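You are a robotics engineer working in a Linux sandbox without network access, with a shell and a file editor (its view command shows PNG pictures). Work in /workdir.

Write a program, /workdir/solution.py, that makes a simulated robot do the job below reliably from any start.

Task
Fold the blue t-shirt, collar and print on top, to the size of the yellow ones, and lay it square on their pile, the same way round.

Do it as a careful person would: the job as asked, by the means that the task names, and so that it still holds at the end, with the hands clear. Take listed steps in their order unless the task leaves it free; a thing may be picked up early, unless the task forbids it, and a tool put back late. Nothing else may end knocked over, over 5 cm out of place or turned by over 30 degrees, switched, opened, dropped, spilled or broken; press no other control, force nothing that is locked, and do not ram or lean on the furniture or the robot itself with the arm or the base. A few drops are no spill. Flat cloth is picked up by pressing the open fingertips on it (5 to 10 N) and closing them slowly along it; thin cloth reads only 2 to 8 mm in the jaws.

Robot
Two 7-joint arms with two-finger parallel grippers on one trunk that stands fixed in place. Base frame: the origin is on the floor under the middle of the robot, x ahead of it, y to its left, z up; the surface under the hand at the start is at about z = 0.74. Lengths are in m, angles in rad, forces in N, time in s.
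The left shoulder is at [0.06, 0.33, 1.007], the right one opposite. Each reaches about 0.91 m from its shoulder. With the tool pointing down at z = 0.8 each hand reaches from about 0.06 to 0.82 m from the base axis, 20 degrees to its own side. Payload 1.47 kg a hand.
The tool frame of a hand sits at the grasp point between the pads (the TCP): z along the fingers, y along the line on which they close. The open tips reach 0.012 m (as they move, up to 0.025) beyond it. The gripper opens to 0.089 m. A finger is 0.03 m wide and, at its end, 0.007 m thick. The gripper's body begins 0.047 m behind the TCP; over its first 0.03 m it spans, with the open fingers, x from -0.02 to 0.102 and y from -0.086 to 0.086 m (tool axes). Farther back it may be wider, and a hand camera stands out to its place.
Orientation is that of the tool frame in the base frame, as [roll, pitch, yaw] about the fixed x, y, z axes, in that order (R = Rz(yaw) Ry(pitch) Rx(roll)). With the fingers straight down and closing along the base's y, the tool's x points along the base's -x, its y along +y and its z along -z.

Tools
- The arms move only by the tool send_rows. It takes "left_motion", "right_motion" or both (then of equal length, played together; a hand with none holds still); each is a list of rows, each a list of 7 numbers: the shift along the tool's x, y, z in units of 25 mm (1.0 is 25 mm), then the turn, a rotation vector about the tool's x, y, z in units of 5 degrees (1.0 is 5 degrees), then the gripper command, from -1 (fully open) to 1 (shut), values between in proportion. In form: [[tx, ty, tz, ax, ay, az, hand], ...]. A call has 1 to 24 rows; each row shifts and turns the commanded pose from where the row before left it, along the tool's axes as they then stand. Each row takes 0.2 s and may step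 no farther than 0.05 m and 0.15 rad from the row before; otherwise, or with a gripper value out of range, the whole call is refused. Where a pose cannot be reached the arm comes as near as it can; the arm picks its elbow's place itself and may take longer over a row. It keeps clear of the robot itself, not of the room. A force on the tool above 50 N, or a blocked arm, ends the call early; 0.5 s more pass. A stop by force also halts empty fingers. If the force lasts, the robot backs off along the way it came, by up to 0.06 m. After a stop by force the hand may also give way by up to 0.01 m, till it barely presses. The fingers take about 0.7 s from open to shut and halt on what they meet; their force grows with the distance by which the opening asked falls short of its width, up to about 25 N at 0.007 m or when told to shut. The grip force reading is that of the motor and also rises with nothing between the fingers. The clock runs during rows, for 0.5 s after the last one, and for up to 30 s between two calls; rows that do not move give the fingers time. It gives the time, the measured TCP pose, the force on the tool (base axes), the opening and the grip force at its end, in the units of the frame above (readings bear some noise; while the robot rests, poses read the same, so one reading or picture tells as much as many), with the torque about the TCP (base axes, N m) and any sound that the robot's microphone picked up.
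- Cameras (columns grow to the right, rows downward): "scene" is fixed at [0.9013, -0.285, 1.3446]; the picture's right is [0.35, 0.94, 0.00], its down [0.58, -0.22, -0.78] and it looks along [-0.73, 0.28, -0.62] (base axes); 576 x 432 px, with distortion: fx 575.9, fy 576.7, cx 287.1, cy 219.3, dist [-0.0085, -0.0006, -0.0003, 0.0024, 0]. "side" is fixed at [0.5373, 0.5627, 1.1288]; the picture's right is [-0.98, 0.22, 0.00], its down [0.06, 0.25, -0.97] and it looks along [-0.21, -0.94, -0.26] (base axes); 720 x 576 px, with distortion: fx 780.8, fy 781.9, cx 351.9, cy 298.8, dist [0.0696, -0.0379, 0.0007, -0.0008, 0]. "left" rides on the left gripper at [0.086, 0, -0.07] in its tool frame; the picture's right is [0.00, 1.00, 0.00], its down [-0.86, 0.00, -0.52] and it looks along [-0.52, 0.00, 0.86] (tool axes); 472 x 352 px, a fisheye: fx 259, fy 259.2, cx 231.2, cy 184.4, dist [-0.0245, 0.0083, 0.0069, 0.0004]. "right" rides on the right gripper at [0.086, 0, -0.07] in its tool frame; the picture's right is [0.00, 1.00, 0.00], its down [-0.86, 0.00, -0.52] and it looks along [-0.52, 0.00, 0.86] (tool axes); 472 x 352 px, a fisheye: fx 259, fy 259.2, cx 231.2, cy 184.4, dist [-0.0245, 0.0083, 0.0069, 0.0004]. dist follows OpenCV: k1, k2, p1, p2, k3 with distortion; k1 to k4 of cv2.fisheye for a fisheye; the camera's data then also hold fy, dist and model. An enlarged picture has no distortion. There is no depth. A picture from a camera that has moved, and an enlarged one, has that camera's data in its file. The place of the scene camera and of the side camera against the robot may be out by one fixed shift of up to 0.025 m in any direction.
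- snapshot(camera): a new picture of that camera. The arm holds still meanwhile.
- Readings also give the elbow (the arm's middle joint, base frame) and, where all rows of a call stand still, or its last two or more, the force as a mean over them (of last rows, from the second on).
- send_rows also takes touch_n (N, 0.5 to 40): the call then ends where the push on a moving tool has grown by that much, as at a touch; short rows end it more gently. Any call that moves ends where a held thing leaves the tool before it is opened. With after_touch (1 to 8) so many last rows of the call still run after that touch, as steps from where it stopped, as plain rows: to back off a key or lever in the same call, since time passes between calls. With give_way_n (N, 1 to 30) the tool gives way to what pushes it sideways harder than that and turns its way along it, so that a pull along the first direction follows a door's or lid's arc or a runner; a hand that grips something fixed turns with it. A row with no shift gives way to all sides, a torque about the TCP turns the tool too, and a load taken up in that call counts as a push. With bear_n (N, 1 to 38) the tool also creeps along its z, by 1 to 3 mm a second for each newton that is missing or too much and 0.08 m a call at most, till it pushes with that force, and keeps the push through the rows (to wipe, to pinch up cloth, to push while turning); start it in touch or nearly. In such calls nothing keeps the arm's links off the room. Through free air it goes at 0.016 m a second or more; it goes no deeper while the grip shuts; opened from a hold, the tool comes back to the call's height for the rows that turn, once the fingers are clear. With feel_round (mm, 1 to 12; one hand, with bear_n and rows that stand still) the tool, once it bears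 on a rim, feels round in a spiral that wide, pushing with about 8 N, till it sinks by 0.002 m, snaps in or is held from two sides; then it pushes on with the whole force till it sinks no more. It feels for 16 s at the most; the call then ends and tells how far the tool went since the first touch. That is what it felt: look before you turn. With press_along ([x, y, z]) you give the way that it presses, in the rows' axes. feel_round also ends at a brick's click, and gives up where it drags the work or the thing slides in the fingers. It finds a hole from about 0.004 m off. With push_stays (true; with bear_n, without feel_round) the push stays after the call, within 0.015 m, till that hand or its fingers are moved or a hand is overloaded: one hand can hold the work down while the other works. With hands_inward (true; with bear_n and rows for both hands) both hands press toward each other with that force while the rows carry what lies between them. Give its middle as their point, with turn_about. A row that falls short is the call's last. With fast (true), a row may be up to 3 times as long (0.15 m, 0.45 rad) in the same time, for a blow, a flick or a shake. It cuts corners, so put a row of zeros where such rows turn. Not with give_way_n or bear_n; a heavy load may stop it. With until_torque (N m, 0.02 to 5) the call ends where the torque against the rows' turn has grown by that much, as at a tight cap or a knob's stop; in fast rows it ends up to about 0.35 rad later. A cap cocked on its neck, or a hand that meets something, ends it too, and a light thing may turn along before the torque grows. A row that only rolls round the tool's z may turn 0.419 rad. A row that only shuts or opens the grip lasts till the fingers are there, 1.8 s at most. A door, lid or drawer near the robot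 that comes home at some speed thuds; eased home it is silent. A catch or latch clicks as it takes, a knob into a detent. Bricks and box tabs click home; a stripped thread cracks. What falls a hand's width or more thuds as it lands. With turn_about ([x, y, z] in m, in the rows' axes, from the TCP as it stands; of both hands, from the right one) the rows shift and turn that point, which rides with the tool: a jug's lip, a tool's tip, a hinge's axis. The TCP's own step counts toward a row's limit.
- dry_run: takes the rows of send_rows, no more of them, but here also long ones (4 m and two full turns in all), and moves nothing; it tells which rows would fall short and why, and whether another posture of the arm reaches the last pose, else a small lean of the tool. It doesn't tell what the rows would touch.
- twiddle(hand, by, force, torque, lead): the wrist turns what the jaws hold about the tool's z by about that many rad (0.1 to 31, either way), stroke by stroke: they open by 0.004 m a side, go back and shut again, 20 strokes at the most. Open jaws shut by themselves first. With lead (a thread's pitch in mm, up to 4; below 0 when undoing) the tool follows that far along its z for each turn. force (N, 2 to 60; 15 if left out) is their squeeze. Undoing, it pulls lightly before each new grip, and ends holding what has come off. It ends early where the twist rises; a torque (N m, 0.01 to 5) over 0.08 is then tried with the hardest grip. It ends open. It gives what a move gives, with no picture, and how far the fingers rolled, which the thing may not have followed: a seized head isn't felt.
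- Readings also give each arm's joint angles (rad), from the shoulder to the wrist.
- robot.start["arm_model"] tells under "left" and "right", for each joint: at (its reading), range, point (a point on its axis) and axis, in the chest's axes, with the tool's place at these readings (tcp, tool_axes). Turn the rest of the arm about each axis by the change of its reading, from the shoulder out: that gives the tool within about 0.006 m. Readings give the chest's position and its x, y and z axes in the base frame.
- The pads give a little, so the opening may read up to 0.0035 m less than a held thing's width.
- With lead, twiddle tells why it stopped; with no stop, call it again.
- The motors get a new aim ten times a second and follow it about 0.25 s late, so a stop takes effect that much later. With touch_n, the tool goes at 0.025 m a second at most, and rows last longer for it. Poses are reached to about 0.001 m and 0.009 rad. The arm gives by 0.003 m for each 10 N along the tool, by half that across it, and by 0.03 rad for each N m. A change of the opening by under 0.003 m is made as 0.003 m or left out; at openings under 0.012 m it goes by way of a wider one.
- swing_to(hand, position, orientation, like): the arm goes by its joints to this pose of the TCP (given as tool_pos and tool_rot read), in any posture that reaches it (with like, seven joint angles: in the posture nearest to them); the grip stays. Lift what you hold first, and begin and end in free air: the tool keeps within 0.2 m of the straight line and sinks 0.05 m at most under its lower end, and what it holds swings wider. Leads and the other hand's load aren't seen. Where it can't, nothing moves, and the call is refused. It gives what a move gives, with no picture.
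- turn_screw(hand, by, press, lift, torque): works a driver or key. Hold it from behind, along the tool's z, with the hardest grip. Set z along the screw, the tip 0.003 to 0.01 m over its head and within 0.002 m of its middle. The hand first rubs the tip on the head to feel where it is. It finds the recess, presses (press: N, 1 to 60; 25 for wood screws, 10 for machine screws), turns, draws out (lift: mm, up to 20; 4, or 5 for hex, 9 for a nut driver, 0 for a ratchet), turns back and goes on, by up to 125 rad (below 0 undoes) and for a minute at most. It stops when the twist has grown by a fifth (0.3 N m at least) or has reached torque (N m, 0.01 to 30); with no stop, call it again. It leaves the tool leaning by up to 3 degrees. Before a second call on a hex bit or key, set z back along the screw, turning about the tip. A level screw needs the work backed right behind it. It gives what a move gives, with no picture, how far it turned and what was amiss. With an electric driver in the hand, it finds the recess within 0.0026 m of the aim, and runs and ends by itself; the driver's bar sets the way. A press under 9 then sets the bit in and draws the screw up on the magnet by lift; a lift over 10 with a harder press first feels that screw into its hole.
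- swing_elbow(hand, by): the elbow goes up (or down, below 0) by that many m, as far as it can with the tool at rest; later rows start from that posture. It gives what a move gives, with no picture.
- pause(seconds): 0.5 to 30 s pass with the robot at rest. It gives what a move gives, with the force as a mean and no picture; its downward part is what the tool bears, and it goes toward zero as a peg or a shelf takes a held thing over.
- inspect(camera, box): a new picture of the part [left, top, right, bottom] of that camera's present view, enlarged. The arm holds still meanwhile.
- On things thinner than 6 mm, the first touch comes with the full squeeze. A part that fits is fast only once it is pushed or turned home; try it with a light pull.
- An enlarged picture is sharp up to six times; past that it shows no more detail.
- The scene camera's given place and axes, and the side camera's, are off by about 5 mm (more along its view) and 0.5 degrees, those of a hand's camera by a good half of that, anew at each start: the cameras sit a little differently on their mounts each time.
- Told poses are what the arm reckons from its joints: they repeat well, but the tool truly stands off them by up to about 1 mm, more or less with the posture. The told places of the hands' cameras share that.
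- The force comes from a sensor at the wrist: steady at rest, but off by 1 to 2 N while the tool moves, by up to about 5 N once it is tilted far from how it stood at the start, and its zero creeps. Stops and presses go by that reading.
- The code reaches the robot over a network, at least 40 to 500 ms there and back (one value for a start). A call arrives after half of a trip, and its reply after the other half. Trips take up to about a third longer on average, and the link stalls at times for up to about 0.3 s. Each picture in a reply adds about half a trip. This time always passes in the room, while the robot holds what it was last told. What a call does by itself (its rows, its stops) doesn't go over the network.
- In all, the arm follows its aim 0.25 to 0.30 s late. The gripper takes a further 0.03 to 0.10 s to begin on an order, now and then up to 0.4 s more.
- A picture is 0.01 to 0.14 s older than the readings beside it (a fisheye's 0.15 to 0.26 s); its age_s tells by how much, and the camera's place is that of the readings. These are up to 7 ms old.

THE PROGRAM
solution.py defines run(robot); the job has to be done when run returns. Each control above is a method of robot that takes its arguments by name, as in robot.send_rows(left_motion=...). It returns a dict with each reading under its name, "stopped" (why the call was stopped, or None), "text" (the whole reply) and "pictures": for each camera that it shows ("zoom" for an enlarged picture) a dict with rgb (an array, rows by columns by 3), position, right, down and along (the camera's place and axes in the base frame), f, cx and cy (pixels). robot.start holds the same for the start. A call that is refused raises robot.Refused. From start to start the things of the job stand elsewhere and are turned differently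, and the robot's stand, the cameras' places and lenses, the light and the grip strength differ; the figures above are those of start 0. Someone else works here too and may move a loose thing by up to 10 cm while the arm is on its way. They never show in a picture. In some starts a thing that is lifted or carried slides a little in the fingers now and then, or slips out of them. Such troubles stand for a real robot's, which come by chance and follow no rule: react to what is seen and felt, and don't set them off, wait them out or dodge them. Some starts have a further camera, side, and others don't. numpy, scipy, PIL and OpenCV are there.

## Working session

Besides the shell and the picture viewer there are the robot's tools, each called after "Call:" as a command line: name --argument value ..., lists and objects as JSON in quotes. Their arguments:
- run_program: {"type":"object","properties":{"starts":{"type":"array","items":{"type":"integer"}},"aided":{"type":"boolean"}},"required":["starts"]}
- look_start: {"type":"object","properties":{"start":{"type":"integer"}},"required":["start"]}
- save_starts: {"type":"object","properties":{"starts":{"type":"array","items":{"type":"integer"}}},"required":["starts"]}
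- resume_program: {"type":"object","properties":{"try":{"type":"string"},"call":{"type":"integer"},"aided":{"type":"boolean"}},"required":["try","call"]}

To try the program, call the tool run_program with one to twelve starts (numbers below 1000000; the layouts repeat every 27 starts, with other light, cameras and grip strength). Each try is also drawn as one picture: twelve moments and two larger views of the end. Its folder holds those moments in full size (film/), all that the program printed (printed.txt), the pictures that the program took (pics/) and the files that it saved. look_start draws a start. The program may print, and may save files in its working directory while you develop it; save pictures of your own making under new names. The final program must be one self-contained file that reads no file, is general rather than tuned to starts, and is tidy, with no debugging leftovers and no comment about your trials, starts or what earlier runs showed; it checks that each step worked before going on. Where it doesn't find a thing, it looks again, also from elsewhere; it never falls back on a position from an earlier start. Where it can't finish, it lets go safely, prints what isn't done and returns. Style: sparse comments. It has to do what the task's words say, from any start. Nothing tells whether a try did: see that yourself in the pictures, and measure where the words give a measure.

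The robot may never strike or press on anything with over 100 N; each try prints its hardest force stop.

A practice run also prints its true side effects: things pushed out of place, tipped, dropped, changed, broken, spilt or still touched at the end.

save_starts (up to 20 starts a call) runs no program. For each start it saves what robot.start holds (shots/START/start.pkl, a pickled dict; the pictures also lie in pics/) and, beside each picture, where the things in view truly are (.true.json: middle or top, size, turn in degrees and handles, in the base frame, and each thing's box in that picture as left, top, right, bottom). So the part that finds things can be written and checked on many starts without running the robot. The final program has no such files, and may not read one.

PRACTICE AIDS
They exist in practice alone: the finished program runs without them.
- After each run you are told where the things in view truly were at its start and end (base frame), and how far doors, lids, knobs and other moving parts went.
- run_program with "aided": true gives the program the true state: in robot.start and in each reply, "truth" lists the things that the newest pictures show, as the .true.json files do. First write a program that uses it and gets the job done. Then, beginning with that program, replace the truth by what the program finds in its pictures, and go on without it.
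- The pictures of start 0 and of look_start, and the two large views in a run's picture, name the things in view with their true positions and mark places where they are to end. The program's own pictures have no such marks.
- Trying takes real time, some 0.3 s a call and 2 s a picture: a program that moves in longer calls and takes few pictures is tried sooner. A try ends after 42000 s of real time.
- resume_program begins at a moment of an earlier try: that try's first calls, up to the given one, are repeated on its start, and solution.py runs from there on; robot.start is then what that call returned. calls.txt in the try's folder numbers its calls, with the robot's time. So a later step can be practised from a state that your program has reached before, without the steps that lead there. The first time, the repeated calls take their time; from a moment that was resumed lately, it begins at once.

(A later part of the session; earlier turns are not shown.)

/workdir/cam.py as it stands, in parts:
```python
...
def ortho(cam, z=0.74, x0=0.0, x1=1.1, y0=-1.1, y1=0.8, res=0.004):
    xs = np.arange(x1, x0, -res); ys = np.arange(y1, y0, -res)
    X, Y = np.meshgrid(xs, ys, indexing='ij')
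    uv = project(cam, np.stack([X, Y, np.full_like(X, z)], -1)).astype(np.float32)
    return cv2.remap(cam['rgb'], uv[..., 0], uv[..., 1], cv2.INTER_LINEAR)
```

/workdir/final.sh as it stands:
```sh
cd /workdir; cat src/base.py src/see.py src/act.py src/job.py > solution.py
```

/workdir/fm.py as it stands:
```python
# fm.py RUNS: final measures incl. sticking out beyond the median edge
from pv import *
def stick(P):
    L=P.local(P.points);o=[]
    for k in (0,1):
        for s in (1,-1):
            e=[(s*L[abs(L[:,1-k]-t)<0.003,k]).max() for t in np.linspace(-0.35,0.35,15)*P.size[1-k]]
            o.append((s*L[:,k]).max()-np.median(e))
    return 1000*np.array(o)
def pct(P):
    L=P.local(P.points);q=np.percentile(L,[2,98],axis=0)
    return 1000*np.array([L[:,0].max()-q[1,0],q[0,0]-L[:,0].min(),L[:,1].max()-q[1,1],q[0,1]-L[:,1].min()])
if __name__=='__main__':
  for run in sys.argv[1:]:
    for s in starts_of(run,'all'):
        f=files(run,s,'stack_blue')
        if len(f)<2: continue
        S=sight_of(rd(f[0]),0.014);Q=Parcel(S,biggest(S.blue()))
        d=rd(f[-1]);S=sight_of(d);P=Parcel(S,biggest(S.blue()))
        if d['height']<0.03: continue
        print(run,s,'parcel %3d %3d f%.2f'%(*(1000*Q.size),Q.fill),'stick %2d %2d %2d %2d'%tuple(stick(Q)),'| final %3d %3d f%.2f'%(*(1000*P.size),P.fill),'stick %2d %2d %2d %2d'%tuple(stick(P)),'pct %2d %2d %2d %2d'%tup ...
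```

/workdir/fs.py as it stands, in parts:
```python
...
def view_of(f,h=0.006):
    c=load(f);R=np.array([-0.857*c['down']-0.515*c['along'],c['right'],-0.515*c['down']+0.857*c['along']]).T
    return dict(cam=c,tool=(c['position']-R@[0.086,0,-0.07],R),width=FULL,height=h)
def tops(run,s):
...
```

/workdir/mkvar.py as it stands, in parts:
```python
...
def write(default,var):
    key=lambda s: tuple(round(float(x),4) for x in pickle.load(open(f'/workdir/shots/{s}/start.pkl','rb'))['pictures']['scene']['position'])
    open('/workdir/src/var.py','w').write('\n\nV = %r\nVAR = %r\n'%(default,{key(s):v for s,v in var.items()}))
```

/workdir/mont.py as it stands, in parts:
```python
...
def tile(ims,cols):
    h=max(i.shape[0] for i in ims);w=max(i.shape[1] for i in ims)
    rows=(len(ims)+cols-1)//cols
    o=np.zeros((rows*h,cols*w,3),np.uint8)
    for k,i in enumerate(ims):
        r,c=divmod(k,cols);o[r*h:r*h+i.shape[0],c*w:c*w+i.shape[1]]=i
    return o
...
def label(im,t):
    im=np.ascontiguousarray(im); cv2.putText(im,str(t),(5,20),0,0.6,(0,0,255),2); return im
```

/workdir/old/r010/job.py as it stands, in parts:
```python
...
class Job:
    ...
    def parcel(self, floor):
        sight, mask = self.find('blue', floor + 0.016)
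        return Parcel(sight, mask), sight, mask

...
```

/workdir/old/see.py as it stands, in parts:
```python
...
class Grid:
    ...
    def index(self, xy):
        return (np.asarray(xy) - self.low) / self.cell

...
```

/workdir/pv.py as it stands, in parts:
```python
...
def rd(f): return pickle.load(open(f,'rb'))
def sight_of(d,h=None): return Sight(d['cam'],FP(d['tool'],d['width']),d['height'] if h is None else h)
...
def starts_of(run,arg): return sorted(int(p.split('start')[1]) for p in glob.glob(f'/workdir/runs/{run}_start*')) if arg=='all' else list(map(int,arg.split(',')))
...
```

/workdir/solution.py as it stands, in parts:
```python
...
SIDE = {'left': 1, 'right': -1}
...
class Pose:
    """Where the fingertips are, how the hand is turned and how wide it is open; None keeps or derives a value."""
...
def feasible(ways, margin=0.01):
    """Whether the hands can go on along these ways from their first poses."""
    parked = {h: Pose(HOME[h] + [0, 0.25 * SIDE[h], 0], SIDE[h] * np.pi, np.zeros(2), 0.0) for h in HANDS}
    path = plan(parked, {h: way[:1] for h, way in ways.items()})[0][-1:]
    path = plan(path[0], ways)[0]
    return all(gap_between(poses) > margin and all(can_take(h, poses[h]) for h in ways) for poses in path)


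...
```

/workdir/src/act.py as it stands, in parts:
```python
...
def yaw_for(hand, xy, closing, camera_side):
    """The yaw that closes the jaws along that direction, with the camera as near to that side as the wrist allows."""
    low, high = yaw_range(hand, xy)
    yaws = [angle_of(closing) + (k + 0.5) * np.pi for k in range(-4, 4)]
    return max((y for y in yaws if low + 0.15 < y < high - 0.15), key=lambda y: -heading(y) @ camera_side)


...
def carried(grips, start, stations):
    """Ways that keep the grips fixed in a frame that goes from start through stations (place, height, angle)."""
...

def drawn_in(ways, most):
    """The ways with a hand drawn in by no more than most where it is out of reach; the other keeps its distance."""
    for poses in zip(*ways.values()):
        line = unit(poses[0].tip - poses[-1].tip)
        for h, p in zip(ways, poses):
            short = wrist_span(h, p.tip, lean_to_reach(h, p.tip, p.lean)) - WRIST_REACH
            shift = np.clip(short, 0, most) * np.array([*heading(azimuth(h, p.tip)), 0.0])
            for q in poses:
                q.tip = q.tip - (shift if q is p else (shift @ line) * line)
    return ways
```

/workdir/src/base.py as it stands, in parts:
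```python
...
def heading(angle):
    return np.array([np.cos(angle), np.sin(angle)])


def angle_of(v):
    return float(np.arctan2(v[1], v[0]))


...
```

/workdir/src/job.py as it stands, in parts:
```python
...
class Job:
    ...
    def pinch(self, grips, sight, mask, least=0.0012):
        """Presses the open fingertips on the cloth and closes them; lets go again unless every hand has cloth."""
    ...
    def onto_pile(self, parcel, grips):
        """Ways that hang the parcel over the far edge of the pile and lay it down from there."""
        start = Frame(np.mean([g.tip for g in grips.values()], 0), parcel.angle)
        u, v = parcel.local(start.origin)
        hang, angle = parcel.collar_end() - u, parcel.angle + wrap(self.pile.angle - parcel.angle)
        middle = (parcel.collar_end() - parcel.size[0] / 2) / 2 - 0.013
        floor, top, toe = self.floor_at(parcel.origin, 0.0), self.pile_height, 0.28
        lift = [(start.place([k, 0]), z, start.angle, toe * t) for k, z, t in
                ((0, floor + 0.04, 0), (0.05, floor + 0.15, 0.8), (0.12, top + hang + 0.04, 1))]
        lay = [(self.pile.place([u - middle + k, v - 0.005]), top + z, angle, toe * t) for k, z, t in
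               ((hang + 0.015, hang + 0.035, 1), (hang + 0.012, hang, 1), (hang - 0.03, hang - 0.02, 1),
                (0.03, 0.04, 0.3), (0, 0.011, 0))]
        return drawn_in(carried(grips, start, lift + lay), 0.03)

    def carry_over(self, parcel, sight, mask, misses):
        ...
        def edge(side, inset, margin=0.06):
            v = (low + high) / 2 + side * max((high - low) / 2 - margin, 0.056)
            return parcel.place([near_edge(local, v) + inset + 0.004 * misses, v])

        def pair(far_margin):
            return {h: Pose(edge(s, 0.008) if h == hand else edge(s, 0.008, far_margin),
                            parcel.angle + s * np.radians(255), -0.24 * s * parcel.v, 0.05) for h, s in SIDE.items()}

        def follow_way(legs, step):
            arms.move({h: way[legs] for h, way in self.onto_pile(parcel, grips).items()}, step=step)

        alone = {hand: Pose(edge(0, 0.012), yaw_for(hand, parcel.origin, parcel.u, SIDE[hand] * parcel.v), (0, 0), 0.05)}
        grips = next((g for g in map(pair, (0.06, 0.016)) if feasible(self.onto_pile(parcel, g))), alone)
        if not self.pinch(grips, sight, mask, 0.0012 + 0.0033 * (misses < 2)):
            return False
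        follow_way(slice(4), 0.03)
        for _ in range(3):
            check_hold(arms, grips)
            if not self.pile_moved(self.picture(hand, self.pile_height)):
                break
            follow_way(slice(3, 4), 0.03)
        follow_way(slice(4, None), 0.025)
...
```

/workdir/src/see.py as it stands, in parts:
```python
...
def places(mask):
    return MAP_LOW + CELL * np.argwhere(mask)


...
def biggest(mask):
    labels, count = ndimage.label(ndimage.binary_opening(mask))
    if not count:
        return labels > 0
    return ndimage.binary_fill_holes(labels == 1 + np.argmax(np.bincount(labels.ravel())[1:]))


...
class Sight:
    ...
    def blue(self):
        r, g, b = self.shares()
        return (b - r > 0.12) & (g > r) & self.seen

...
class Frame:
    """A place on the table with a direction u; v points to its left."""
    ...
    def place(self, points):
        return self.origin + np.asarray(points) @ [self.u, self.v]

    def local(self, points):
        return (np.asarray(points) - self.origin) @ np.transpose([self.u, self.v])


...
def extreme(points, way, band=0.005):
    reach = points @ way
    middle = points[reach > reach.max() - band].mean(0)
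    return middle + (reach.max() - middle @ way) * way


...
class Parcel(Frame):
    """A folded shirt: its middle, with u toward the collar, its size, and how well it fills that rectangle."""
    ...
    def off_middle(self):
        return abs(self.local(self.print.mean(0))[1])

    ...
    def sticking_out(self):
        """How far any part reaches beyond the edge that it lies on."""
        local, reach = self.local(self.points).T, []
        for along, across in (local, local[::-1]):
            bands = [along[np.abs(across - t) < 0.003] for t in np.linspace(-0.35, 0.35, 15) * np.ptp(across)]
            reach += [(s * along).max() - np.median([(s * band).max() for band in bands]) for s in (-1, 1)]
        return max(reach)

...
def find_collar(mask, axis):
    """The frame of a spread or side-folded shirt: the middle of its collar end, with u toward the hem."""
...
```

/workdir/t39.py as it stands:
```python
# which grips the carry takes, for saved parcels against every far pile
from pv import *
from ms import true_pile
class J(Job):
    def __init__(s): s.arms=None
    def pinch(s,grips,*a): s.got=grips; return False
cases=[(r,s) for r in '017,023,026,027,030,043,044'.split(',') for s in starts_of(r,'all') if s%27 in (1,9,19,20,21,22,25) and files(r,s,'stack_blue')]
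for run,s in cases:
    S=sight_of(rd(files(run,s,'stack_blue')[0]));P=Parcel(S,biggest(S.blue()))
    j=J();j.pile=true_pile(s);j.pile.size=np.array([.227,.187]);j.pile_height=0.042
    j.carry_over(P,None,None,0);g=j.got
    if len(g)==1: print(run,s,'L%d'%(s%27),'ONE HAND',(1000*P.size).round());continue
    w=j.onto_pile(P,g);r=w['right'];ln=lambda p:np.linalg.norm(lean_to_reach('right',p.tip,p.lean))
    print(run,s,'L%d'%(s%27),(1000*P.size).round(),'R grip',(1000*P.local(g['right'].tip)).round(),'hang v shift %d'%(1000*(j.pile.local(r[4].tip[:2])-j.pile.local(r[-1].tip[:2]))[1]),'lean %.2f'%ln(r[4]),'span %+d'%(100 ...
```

```bash
cd /workdir && python3 - <<'E'
s=open('src/job.py').read()
s=s.replace("return drawn_in(carried(grips, start, lift + lay), 0.03)","return carried(grips, start, lift + lay)")
s=s.replace("for h, way in self.onto_pile(parcel, grips).items()}","for h, way in drawn_in(self.onto_pile(parcel, grips)).items()}")
old=s[s.index("        alone = {hand: Pose(edge(0"):s.index("        if not self.pinch(grips, sight, mask, 0.0012 + 0.0033")]
new='''        grips = pair(0.06)
        if not feasible(self.onto_pile(parcel, grips)):
            grips = pair(0.016)
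        if not feasible(drawn_in(self.onto_pile(parcel, grips))):
            grips = {hand: Pose(edge(0, 0.012), yaw_for(hand, parcel.origin, parcel.u, SIDE[hand] * parcel.v), (0, 0), 0.05)}
'''
open('src/job.py','w').write(s.replace(old,new))
s=open('src/act.py').read()
open('src/act.py','w').write(s.replace("def drawn_in(ways, most):","def drawn_in(ways, most=0.03):"))
E
sh final.sh; python3 t39.py; sed -n '/def onto_pile/,/def do(/p' solution.py; cp solution.py old/final_046.py; rm -rf old/src_046; cp -r src old/src_046
```

```text
017 117 L9 [238. 186.] R grip [-106.  -56.] hang v shift 0 lean 0.85 span -2 True
017 128 L20 [234. 190.] R grip [-100.  -74.] hang v shift 0 lean 1.42 span +21 True
017 129 L21 [226. 159.] R grip [-99. -55.] hang v shift 0 lean 0.97 span +0 True
023 171 L9 [225. 181.] R grip [-98. -54.] hang v shift 0 lean 0.83 span +0 True
023 183 L21 [216. 180.] R grip [-97. -55.] hang v shift 0 lean 0.93 span +0 True
026 208 L19 [216. 182.] R grip [-91. -70.] hang v shift 0 lean 1.42 span +25 True
026 210 L21 [220. 166.] R grip [-101.  -55.] hang v shift 0 lean 0.93 span +0 True
026 214 L25 [237. 161.] R grip [-109.  -56.] hang v shift 0 lean 0.63 span -1 True
027 217 L1 [237. 168.] R grip [-108.  -55.] hang v shift 0 lean 1.12 span -1 True
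027 225 L9 [220. 179.] R grip [-99. -56.] hang v shift 0 lean 0.83 span -2 True
030 235 L19 [224. 158.] R grip [-103.  -60.] hang v shift 0 lean 1.40 span +26 True
030 236 L20 [243. 190.] R grip [-111.  -71.] hang v shift 0 lean 1.42 span +21 True
030 237 L21 [241. 192.] R grip [-107.  -57.] hang v shift 0 lean 0.97 span +0 True
030 238 L22 [222. 178.] R grip [-100.  -57.] hang v shift 0 lean 0.95 span -1 True
043 452 L20 [230. 194.] R grip [-102.  -76.] hang v shift 0 lean 1.42 span +16 True
044 451 L19 [231. 188.] R grip [-105.  -70.] hang v shift 0 lean 1.42 span +25 True
    def onto_pile(self, parcel, grips):
        """Ways that hang the parcel over the far edge of the pile and lay it down from there."""
        start = Frame(np.mean([g.tip for g in grips.values()], 0), parcel.angle)
        u, v = parcel.local(start.origin)
        hang, angle = parcel.collar_end() - u, parcel.angle + wrap(self.pile.angle - parcel.angle)
        middle = (parcel.collar_end() - parcel.size[0] / 2) / 2 - 0.013
        floor, top, toe = self.floor_at(parcel.origin, 0.0), self.pile_height, 0.28
        lift = [(start.place([k, 0]), z, start.angle, toe * t) for k, z, t in
                ((0, floor + 0.04, 0), (0.05, floor + 0.15, 0.8), (0.12, top + hang + 0.04, 1))]
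        lay = [(self.pile.place([u - middle + k, v - 0.005]), top + z, angle, toe * t) for k, z, t in
               ((hang + 0.015, hang + 0.035, 1), (hang + 0.012, hang, 1), (hang - 0.03, hang - 0.02, 1),
                (0.03, 0.04, 0.3), (0, 0.011, 0))]
        return carried(grips, start, lift + lay)

    def carry_over(self, parcel, sight, mask, misses):
        """Hangs the folded shirt by its fold and lays it on the pile, collar first; tells whether it got hold of it."""
        arms, hand = self.arms, nearer_hand(self.pile.origin)
        local = parcel.local(parcel.points)
        low, high = np.percentile(local[local[:, 0] < -0.06, 1], [0.5, 99.5])

        def edge(side, inset, margin=0.06):
            v = (low + high) / 2 + side * max((high - low) / 2 - margin, 0.056)
            return parcel.place([near_edge(local, v) + inset + 0.004 * misses, v])

        def pair(far_margin):
            return {h: Pose(edge(s, 0.008) if h == hand else edge(s, 0.008, far_margin),
                            parcel.angle + s * np.radians(255), -0.24 * s * parcel.v, 0.05) for h, s in SIDE.items()}

        def follow_way(legs, step):
            arms.move({h: way[legs] for h, way in drawn_in(self.onto_pile(parcel, grips)).items()}, step=step)

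        grips = pair(0.06)
        if not feasible(self.onto_pile(parcel, grips)):
            grips = pair(0.016)
        if not feasible(drawn_in(self.onto_pile(parcel, grips))):
            grips = {hand: Pose(edge(0, 0.012), yaw_for(hand, parcel.origin, parcel.u, SIDE[hand] * parcel.v), (0, 0), 0.05)}
        if not self.pinch(grips, sight, mask, 0.0012 + 0.0033 * (misses < 2)):
            return False
        follow_way(slice(4), 0.03)
        for _ in range(3):
            check_hold(arms, grips)
            if not self.pile_moved(self.picture(hand, self.pile_height)):
                break
            follow_way(slice(3, 4), 0.03)
        follow_way(slice(4, None), 0.025)
        release(arms, grips, 0.05, -0.006 * self.pile.u)
        self.where['blue'] = self.where['yellow'] = self.pile.origin
        return True

    def stack(self):
        """Lays the folded shirt on the pile, and once more where it does not lie square."""
        eye = nearer_hand(self.pile.origin, self.where['blue'])
        self.measure_pile(eye)
        choosy, misses = self.arms.clock() < CHOOSY_UNTIL, 0
        slack = 0.022 if choosy else 0.025
        for _ in range(6):
            sight, mask = self.find_shirt(0.014, eye)
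            parcel = Parcel(sight, mask)
            if self.floor_at(parcel.origin, 0.0):
                neat = parcel.is_like(self.pile.size, slack, 0.84 if choosy else 0.8) and parcel.sticking_out() < 0.015
                if neat and parcel.motif_width < 0.85 * self.pile.motif_width:
                    raise Trouble('a pleat runs across the print')
            else:
                neat = parcel.is_like(self.pile.size - HANGING, *((0.026, 0.82) if choosy else (0.05, 0.75)))
            if not neat or (choosy and parcel.off_middle() > 0.016):
                raise Trouble('the shirt is not folded square to the size of the others')
            if parcel.lies_on(self.pile, slack):
                return
            misses = 0 if self.carry_over(parcel, sight, mask, misses) else misses + 1
        raise Trouble('the shirt does not lie square on the pile')

    def do(self):
```

Call:
run_program --starts '[459,460,466,467,470,474,478,479,480,485,505,506]' --aided false

```text
start 459: the program ran to its end; ended at 242 s after 107 calls; force stops 0; side effects: none; picture: runs/046_start459/film.png
truly, at the start (base frame, m): blue t-shirt middle [0.548, -0.096, 0.772], its own corners (two of the hem, then the upper outer ends) [[0.469, -0.101, 0.741], [0.541, -0.092, 0.741], [0.598, -0.194, 0.741], [0.492, -0.019, 0.741]], the middle of its top edge [0.632, -0.117, 0.745], 20% lying open; folded yellow t-shirt middle [0.468, 0.173, 0.771], turned -106.0 degrees; folded yellow t-shirt middle [0.477, 0.174, 0.75], turned -109.0 degrees
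truly, at the end (base frame, m): blue t-shirt middle [0.461, 0.172, 0.797], its own corners (two of the hem, then the upper outer ends) [[0.514, 0.166, 0.794], [0.514, 0.121, 0.794], [0.524, 0.182, 0.808], [0.454, 0.201, 0.794]], the middle of its top edge [0.571, 0.136, 0.783], 27% lying open
The blue t-shirt lies folded on the pile.

start 460: the program ran to its end; ended at 272 s after 110 calls; force stops 0; side effects: none; picture: runs/046_start460/film.png
truly, at the start (base frame, m): blue t-shirt middle [0.587, -0.058, 0.772], its own corners (two of the hem, then the upper outer ends) [[0.509, -0.073, 0.741], [0.58, -0.055, 0.741], [0.649, -0.149, 0.741], [0.522, 0.011, 0.741]], the middle of its top edge [0.673, -0.07, 0.745], 21% lying open; folded yellow t-shirt middle [0.61, 0.265, 0.771], turned -80.0 degrees
truly, at the end (base frame, m): blue t-shirt middle [0.602, 0.263, 0.795], its own corners (two of the hem, then the upper outer ends) [[0.666, 0.267, 0.786], [0.653, 0.254, 0.786], [0.638, 0.334, 0.805], [0.658, 0.253, 0.797]], the middle of its top edge [0.725, 0.27, 0.783], 27% lying open
The blue t-shirt lies folded on the pile.

start 466: the program ran to its end; ended at 251 s after 109 calls; force stops 0; side effects: none; picture: runs/046_start466/film.png
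truly, at the start (base frame, m): blue t-shirt middle [0.678, -0.233, 0.772], its own corners (two of the hem, then the upper outer ends) [[0.601, -0.252, 0.741], [0.671, -0.231, 0.741], [0.745, -0.321, 0.741], [0.61, -0.168, 0.741]], the middle of its top edge [0.765, -0.24, 0.745], 20% lying open; folded yellow t-shirt middle [0.61, 0.047, 0.771], turned -106.0 degrees; folded yellow t-shirt middle [0.619, 0.047, 0.75], turned -108.0 degrees
truly, at the end (base frame, m): blue t-shirt middle [0.607, 0.048, 0.797], its own corners (two of the hem, then the upper outer ends) [[0.651, 0.008, 0.787], [0.637, 0.004, 0.794], [0.631, 0.037, 0.804], [0.652, 0.008, 0.792]], the middle of its top edge [0.718, 0.017, 0.783], 27% lying open
The blue t-shirt lies folded on the pile.

start 467: the program ran to its end; ended at 265 s after 113 calls; force stops 0; side effects: none; picture: runs/046_start467/film.png
truly, at the start (base frame, m): blue t-shirt middle [0.483, -0.006, 0.772], its own corners (two of the hem, then the upper outer ends) [[0.405, -0.016, 0.741], [0.476, -0.003, 0.741], [0.539, -0.102, 0.741], [0.424, 0.067, 0.741]], the middle of its top edge [0.568, -0.024, 0.745], 20% lying open; folded yellow t-shirt middle [0.496, 0.293, 0.771], turned -72.0 degrees; folded yellow t-shirt middle [0.505, 0.304, 0.75], turned -74.0 degrees
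truly, at the end (base frame, m): blue t-shirt middle [0.484, 0.284, 0.798], its own corners (two of the hem, then the upper outer ends) [[0.523, 0.284, 0.794], [0.533, 0.274, 0.793], [0.512, 0.35, 0.809], [0.516, 0.302, 0.798]], the middle of its top edge [0.597, 0.317, 0.783], 25% lying open
The blue t-shirt lies folded on the pile.

start 470: the program ran to its end; ended at 254 s after 105 calls; force stops 0; side effects: none; picture: runs/046_start470/film.png
truly, at the start (base frame, m): blue t-shirt middle [0.493, -0.186, 0.772], its own corners (two of the hem, then the upper outer ends) [[0.414, -0.178, 0.741], [0.486, -0.181, 0.741], [0.526, -0.291, 0.741], [0.451, -0.101, 0.741]], the middle of its top edge [0.572, -0.222, 0.745], 20% lying open; folded yellow t-shirt middle [0.371, 0.033, 0.771], turned -89.0 degrees; folded yellow t-shirt middle [0.381, 0.037, 0.75], turned -91.0 degrees
truly, at the end (base frame, m): blue t-shirt middle [0.365, 0.033, 0.799], its own corners (two of the hem, then the upper outer ends) [[0.423, 0.043, 0.793], [0.419, 0.015, 0.788], [0.41, 0.079, 0.811], [0.364, 0.09, 0.8]], the middle of its top edge [0.473, 0.025, 0.783], 24% lying open
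The blue t-shirt lies folded on the pile.

start 474: the program ran to its end; ended at 242 s after 107 calls; force stops 0; side effects: none; picture: runs/046_start474/film.png
truly, at the start (base frame, m): blue t-shirt middle [0.542, -0.26, 0.772], its own corners (two of the hem, then the upper outer ends) [[0.464, -0.242, 0.741], [0.536, -0.255, 0.741], [0.561, -0.368, 0.741], [0.51, -0.171, 0.741]], the middle of its top edge [0.616, -0.305, 0.745], 21% lying open; folded yellow t-shirt middle [0.423, -0.033, 0.771], turned -79.0 degrees; folded yellow t-shirt middle [0.434, -0.021, 0.75], turned -81.0 degrees
truly, at the end (base frame, m): blue t-shirt middle [0.409, -0.033, 0.796], its own corners (two of the hem, then the upper outer ends) [[0.477, -0.037, 0.789], [0.462, -0.068, 0.787], [0.431, -0.034, 0.8], [0.433, -0.038, 0.791]], the middle of its top edge [0.525, -0.005, 0.783], 28% lying open
The blue t-shirt lies folded on the pile.

start 478: the program ran to its end; ended at 1213 s after 466 calls; force stops 0; side effects: none; picture: runs/046_start478/film.png
truly, at the start (base frame, m): blue t-shirt middle [0.42, 0.319, 0.772], its own corners (two of the hem, then the upper outer ends) [[0.342, 0.303, 0.741], [0.413, 0.321, 0.741], [0.482, 0.228, 0.741], [0.355, 0.387, 0.741]], the middle of its top edge [0.506, 0.307, 0.745], 20% lying open; folded yellow t-shirt middle [0.36, 0.548, 0.771], turned -81.0 degrees; folded yellow t-shirt middle [0.371, 0.559, 0.75], turned -84.0 degrees
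truly, at the end (base frame, m): blue t-shirt middle [0.35, 0.545, 0.796], its own corners (two of the hem, then the upper outer ends) [[0.407, 0.591, 0.783], [0.406, 0.527, 0.786], [0.41, 0.587, 0.798], [0.358, 0.546, 0.793]], the middle of its top edge [0.473, 0.559, 0.783], 28% lying open; folded yellow t-shirt middle [0.36, 0.548, 0.771], turned -81.0 degrees
Attempt 1 failed: the shirt is not folded square to the size of the others.
Attempt 2 failed: the shirt does not lie flat on its face.
Attempt 3 failed: the shirt does not lie flat on its face.
The blue t-shirt lies folded on the pile.

start 479: the program ran to its end; ended at 264 s after 104 calls; force stops 0; side effects: none; picture: runs/046_start479/film.png
truly, at the start (base frame, m): blue t-shirt middle [0.644, 0.163, 0.772], its own corners (two of the hem, then the upper outer ends) [[0.566, 0.177, 0.741], [0.638, 0.168, 0.741], [0.669, 0.055, 0.741], [0.609, 0.25, 0.741]], the middle of its top edge [0.72, 0.121, 0.745], 21% lying open; folded yellow t-shirt middle [0.631, 0.395, 0.771], turned -100.0 degrees; folded yellow t-shirt middle [0.641, 0.392, 0.75], turned -102.0 degrees
truly, at the end (base frame, m): blue t-shirt middle [0.615, 0.404, 0.799], its own corners (two of the hem, then the upper outer ends) [[0.651, 0.399, 0.79], [0.626, 0.393, 0.787], [0.633, 0.39, 0.803], [0.631, 0.418, 0.796]], the middle of its top edge [0.737, 0.387, 0.791], 25% lying open
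The blue t-shirt lies folded on the pile.

start 480: the program ran to its end; ended at 254 s after 116 calls; force stops 0; side effects: none; picture: runs/046_start480/film.png
truly, at the start (base frame, m): blue t-shirt middle [0.528, 0.14, 0.772], its own corners (two of the hem, then the upper outer ends) [[0.452, 0.117, 0.741], [0.52, 0.142, 0.741], [0.599, 0.055, 0.741], [0.457, 0.202, 0.741]], the middle of its top edge [0.614, 0.137, 0.745], 21% lying open; folded yellow t-shirt middle [0.56, 0.384, 0.771], turned -101.0 degrees; folded yellow t-shirt middle [0.57, 0.382, 0.75], turned -103.0 degrees
truly, at the end (base frame, m): blue t-shirt middle [0.549, 0.384, 0.796], its own corners (two of the hem, then the upper outer ends) [[0.613, 0.422, 0.787], [0.583, 0.374, 0.787], [0.614, 0.416, 0.805], [0.587, 0.331, 0.797]], the middle of its top edge [0.674, 0.352, 0.779], 28% lying open
The blue t-shirt lies folded on the pile.

start 485: the program ran to its end; ended at 269 s after 107 calls; force stops 0; side effects: none; picture: runs/046_start485/film.png
truly, at the start (base frame, m): blue t-shirt middle [0.654, -0.04, 0.772], its own corners (two of the hem, then the upper outer ends) [[0.579, -0.015, 0.741], [0.649, -0.034, 0.741], [0.664, -0.15, 0.741], [0.631, 0.052, 0.741]], the middle of its top edge [0.724, -0.092, 0.745], 21% lying open; folded yellow t-shirt middle [0.644, 0.185, 0.771], turned -118.0 degrees; folded yellow t-shirt middle [0.653, 0.189, 0.75], turned -120.0 degrees
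truly, at the end (base frame, m): blue t-shirt middle [0.633, 0.191, 0.796], its own corners (two of the hem, then the upper outer ends) [[0.675, 0.17, 0.789], [0.664, 0.155, 0.789], [0.696, 0.22, 0.802], [0.69, 0.194, 0.791]], the middle of its top edge [0.736, 0.13, 0.783], 27% lying open
The blue t-shirt lies folded on the pile.

start 505: the program ran to its end; ended at 307 s after 122 calls; force stops 0; side effects: none; picture: runs/046_start505/film.png
truly, at the start (base frame, m): blue t-shirt middle [0.42, 0.319, 0.772], its own corners (two of the hem, then the upper outer ends) [[0.342, 0.303, 0.741], [0.413, 0.321, 0.741], [0.482, 0.228, 0.741], [0.355, 0.387, 0.741]], the middle of its top edge [0.506, 0.307, 0.745], 20% lying open; folded yellow t-shirt middle [0.36, 0.548, 0.771], turned -81.0 degrees; folded yellow t-shirt middle [0.371, 0.559, 0.75], turned -84.0 degrees
truly, at the end (base frame, m): blue t-shirt middle [0.355, 0.547, 0.797], its own corners (two of the hem, then the upper outer ends) [[0.417, 0.603, 0.786], [0.403, 0.493, 0.788], [0.414, 0.577, 0.799], [0.397, 0.511, 0.796]], the middle of its top edge [0.479, 0.553, 0.78], 29% lying open; folded yellow t-shirt middle [0.36, 0.548, 0.771], turned -81.0 degrees; folded yellow t-shirt middle [0.371, 0.559, 0.75], turned -84.0 degrees
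The blue t-shirt lies folded on the pile.

start 506: the program ran to its end; ended at 1210 s after 457 calls; force stops 0; side effects: none; picture: runs/046_start506/film.png
truly, at the start (base frame, m): blue t-shirt middle [0.644, 0.163, 0.772], its own corners (two of the hem, then the upper outer ends) [[0.566, 0.177, 0.741], [0.638, 0.168, 0.741], [0.669, 0.055, 0.741], [0.609, 0.25, 0.741]], the middle of its top edge [0.72, 0.121, 0.745], 21% lying open; folded yellow t-shirt middle [0.631, 0.395, 0.771], turned -100.0 degrees; folded yellow t-shirt middle [0.641, 0.392, 0.75], turned -102.0 degrees
truly, at the end (base frame, m): blue t-shirt middle [0.624, 0.391, 0.798], its own corners (two of the hem, then the upper outer ends) [[0.692, 0.431, 0.788], [0.663, 0.374, 0.795], [0.629, 0.42, 0.805], [0.683, 0.346, 0.796]], the middle of its top edge [0.733, 0.348, 0.783], 27% lying open
Attempt 1 failed: the shirt is not folded square to the size of the others.
Attempt 2 failed: the shirt does not lie flat on its face.
The blue t-shirt lies folded on the pile.
```

```bash
cd /workdir; cmp solution.py old/final_046.py; python3 fin.py 046 && cp v/a.png v/fin046.png
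```

```text
459 132_right.png size 222 x 202 fill 0.88 angle  -2 stick  7  1  2  3 edges far -5 near -2 left  0 right 16 print off 8
460 138_left.png size 235 x 195 fill 0.87 angle   1 stick  4  1  6  6 edges far  6 near  0 left  9 right -3 print off -11
466 136_right.png size 235 x 185 fill 0.87 angle   5 stick  6  5  3  1 edges far  3 near -1 left 10 right -2 print off 2
467 140_left.png size 227 x 174 fill 0.90 angle  -1 stick  9  1  2  3 edges far  0 near -1 left-11 right  0 print off -7
470 132_right.png size 217 x 186 fill 0.88 angle  -1 stick 10  0  4  2 edges far  0 near-11 left -6 right  4 print off 0
474 132_right.png size 229 x 201 fill 0.86 angle   3 stick  6  1  3  5 edges far  1 near  0 left 12 right  2 print off 5
478 520_left.png size 236 x 192 fill 0.90 angle   0 stick  3  2  2  4 edges far  5 near  2 left -2 right  5 print off 2
479 131_left.png size 237 x 179 fill 0.88 angle   1 stick  7  6  2  1 edges far  7 near  4 left  6 right-14 print off 0
480 144_left.png size 244 x 184 fill 0.87 angle   0 stick  6  1  5  5 edges far  6 near  9 left  1 right -5 print off 2
485 134_right.png size 226 x 185 fill 0.89 angle   4 stick  4  2  3  3 edges far -1 near  4 left  9 right-12 print off -7
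505 151_left.png size 236 x 205 fill 0.85 angle  -9 stick 11  2  8  4 edges far 12 near -3 left  4 right 17 print off 1
506 511_left.png size 227 x 197 fill 0.85 angle  -1 stick  8  2  8  4 edges far  1 near -3 left  2 right  6 print off -23
```

View /workdir/v/a.png

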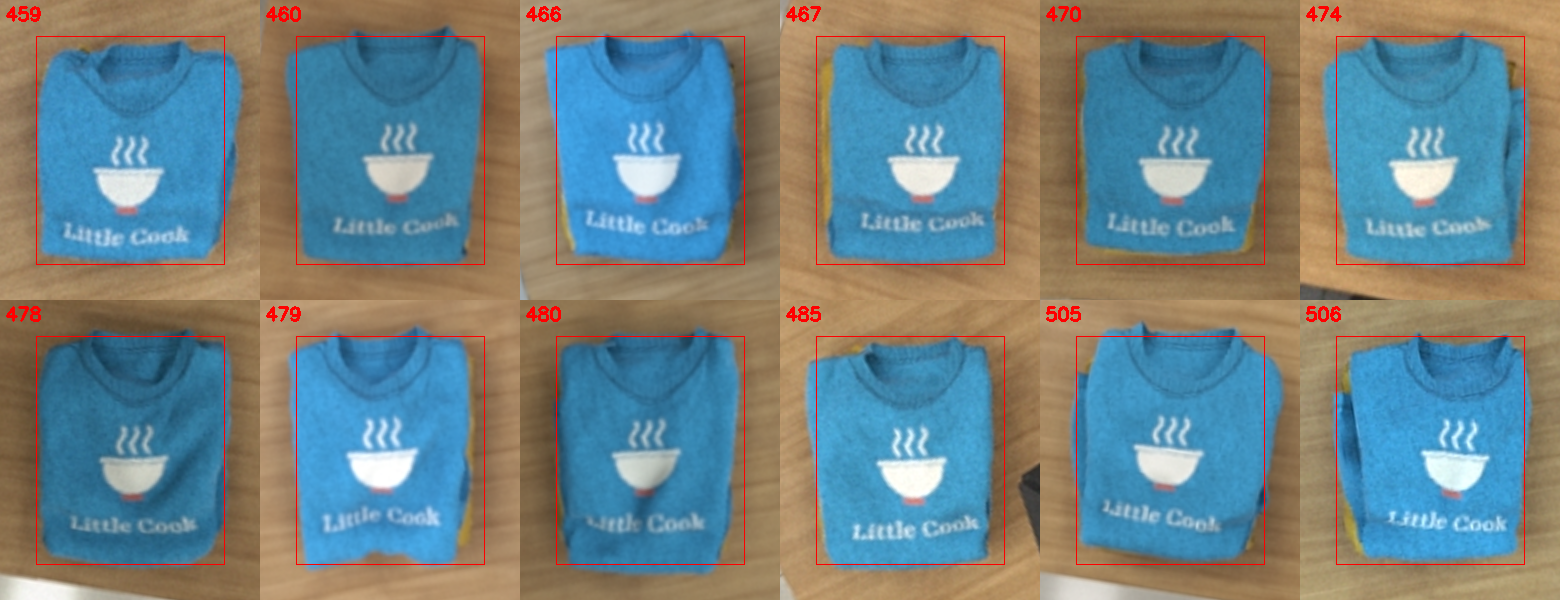

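```bash
cd /workdir; cat fs2.py; python3 - <<'E'
from fs import *
for s in (474,478,505,506):
    print(s,[os.path.basename(f)[:3] for f,d,c in tops('046',s)])
E
```

```text
# fs2.py RUN starts k res hx hy cols: the k-th top view(s) of the shirt in each start
from fs import *
ims=[];res,hx,hy=map(float,sys.argv[4:7])
for run in sys.argv[1].split(','):
  for s in starts_of(run,sys.argv[2]):
    if not os.path.exists(f'runs/{run}_start{s}'): continue
    fn=f'/tmp/tops_{run}_{s}.pkl'
    if not os.path.exists(fn): pickle.dump(tops(run,s),open(fn,'wb'))
    T=rd(fn)
    for k in (range(len(T)) if sys.argv[3]=='all' else map(int,sys.argv[3].split(','))):
        f,d,c=T[k];ims.append(label(ortho(d,Frame(c,0),hx,hy,res=res),'%d %s'%(s,os.path.basename(f)[:3])))
cv2.imwrite('v/b.png',tile(ims,int(sys.argv[7])))
474 ['006', '025', '044', '072', '084', '096', '114', '132']
478 ['011', '021', '025', '045', '072', '087', '093', '105', '111', '132', '138', '153', '159', '178', '196', '214', '232', '248', '252', '269', '285', '303', '324', '329', '346', '362', '384', '391', '407', '423', '439', '457', '470', '475', '486', '503', '520']
505 ['011', '020', '025', '044', '072', '087', '093', '105', '111', '131', '151']
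506 ['019', '022', '040', '067', '081', '086', '098', '103', '121', '139', '144', '159', '164', '181', '184', '202', '219', '235', '252', '273', '278', '292', '298', '315', '331', '348', '364', '368', '385', '401', '415', '420', '436', '458', '469', '480', '495', '511']
```

```bash
cd /workdir && cat > fs3.py <<'E'
# fs3.py RUN cols start:id,id ...: chosen top views
from fs import *
ims=[]
for a in sys.argv[3:]:
    s,ids=a.split(':')
    for k in ids.split(','):
        d=view_of(glob.glob(f'runs/{sys.argv[1]}_start{s}/pics/{int(k):03d}_*.png')[0]);p=places(biggest(sight_of(d).blue()))
        ims.append(label(ortho(d,Frame((p.min(0)+p.max(0))/2,0),0.25,0.21,res=0.0014),'%s %s'%(s,k)))
cv2.imwrite('v/b.png',tile(ims,int(sys.argv[2])))
E
python3 fs3.py 046 5 474:72,84,96,114,132 478:72,93,111,132,138 505:72,93,111,131,151 506:67,86,103,121,139
```

```text
(no output)
```

View /workdir/v/b.png

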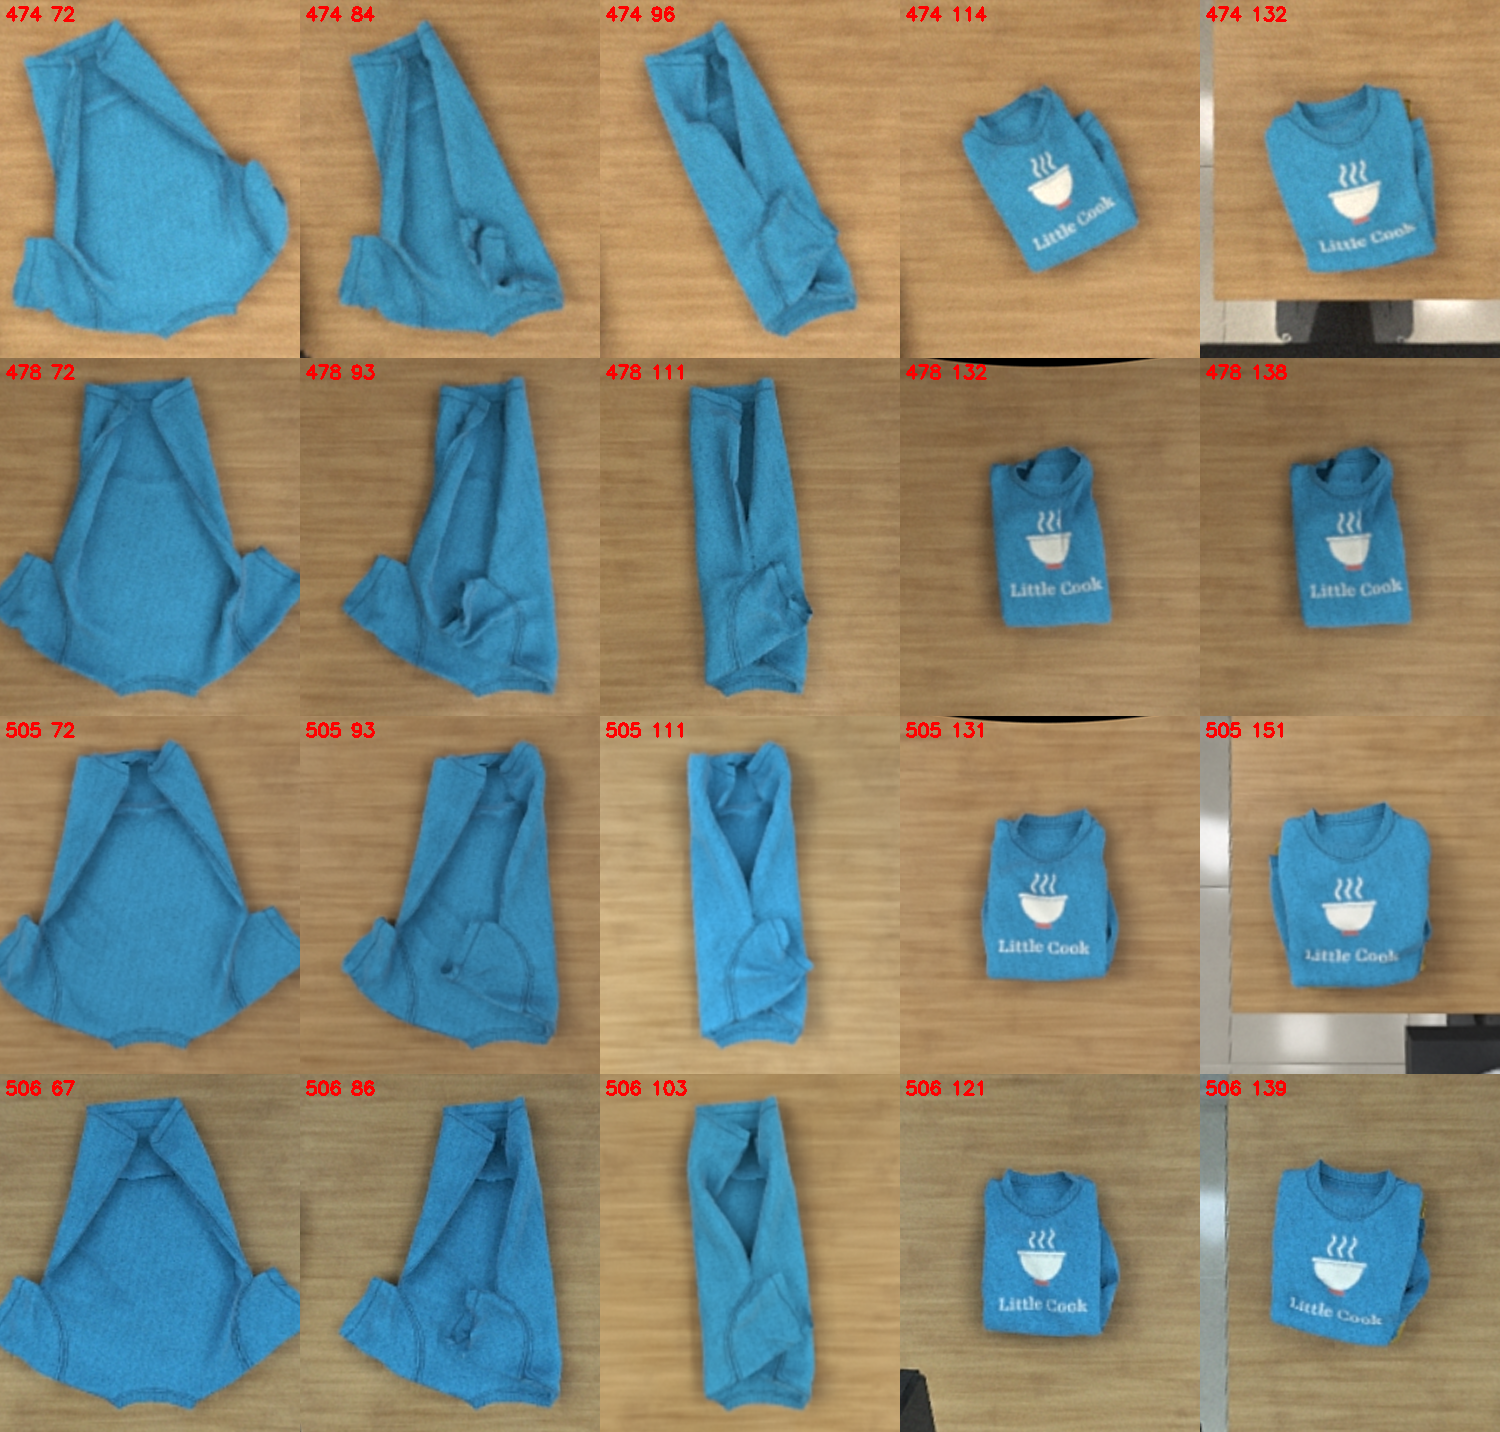

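```bash
cd /workdir && cat > t40.py <<'E'
# strip and parcel in the same frame, with the strip's outline drawn on the parcel
from fs import *
run=sys.argv[1];ims=[]
for s in starts_of(run,sys.argv[2]):
    fn=f'/tmp/tops_{run}_{s}.pkl'
    if not os.path.exists(fn): pickle.dump(tops(run,s),open(fn,'wb'))
    T=rd(fn);ms=[biggest(sight_of(d).blue()) for f,d,c in T]
    k=next(i for i in range(3,len(T)) if np.ptp(places(ms[i]),axis=0).max()<0.3)
    p=places(ms[k-1]);sh,_=find_collar(ms[k-1],angle_of(extreme(p,heading(0.15),0.06)-extreme(p,-heading(0.15),0.03)))
    F=Frame(sh.place([0.23,0]),sh.angle);a=ortho(T[k-1][1],F,0.25,0.125);b=ortho(T[k][1],F,0.25,0.125)
    e=places(ms[k-1]&~ndimage.binary_erosion(ms[k-1]));L=F.local(e)
    for u,v in L: cv2.circle(b,(int(125-1000*v),int(250-1000*u)),0,(0,0,255),-1)
    S=sight_of(T[k][1],0.014);P=Parcel(S,biggest(S.blue()));L=sh.local(p)
    print(s,'parcel',(1000*P.size).round(),'fill %.2f off %d stick %d'%(P.fill,1000*P.off_middle(),1000*P.sticking_out()),*[' '.join('%3d'%(1000*(sg*L[np.abs(L[:,0]-u)<0.005,1]).max()) for u in (0.03,0.07,0.11,0.17,0.22,0.30,0.35,0.40))+' |' for sg in (-1,1)])
    ims+=[label(a,s),b]
cv2.imwrite('v/b.png',tile(ims,6))
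E
python3 t40.py 046 459,460,467,470,479,485; python3 t40.py 046 466,474,478,480,505,506
```

```text
459 parcel [226. 187.] fill 0.88 off 10 stick 7  68  72  76  74  73  69  70  72 |  70  70  76  77  75  73  72  72 |
460 parcel [240. 171.] fill 0.91 off 8 stick 4  68  69  70  69  69  67  65  61 |  77  80  80  79  76  71  67  61 |
467 parcel [232. 164.] fill 0.90 off 10 stick 7  64  70  80  69  69  67  63  58 |  71  73  73  75  74  68  68  60 |
470 parcel [231. 169.] fill 0.91 off 0 stick 6  71  79  77  77  74  72  67  65 |  80  81  78  75  77  75  73  66 |
479 parcel [240. 169.] fill 0.91 off 2 stick 5  75  75  77  73  72  68  65  61 |  74  80  78  75  70  64  65  60 |
485 parcel [229. 168.] fill 0.90 off 10 stick 7  67  71  74  74  74  69  66  62 |  78  77  76  74  72  67  68  62 |
466 parcel [238. 173.] fill 0.89 off 7 stick 6  71  77  77  75  74  72  68  65 |  79  80  79  80  77  75  70  66 |
474 parcel [231. 185.] fill 0.88 off 5 stick 4  64  68  76  70  70  70  68  64 |  71  73  75  75  75  72  70  64 |
478 parcel [247. 151.] fill 0.90 off 2 stick 7  64  70  80  72  73  70  65  61 |  74  70  68  70  68  64  63  60 |
480 parcel [247. 168.] fill 0.86 off 5 stick 10  66  67  74  64  60  60  66  67 |  75  76  77  77  74  73  69  66 |
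505 parcel [232. 187.] fill 0.85 off 8 stick 6  68  75  85  74  72  71  70  67 |  74  73  75  75  74  71  70  69 |
506 parcel [228. 190.] fill 0.86 off 10 stick 8  72  77  79  78  77  72  64  60 |  76  75  71  72  73  72  72  59 |
```

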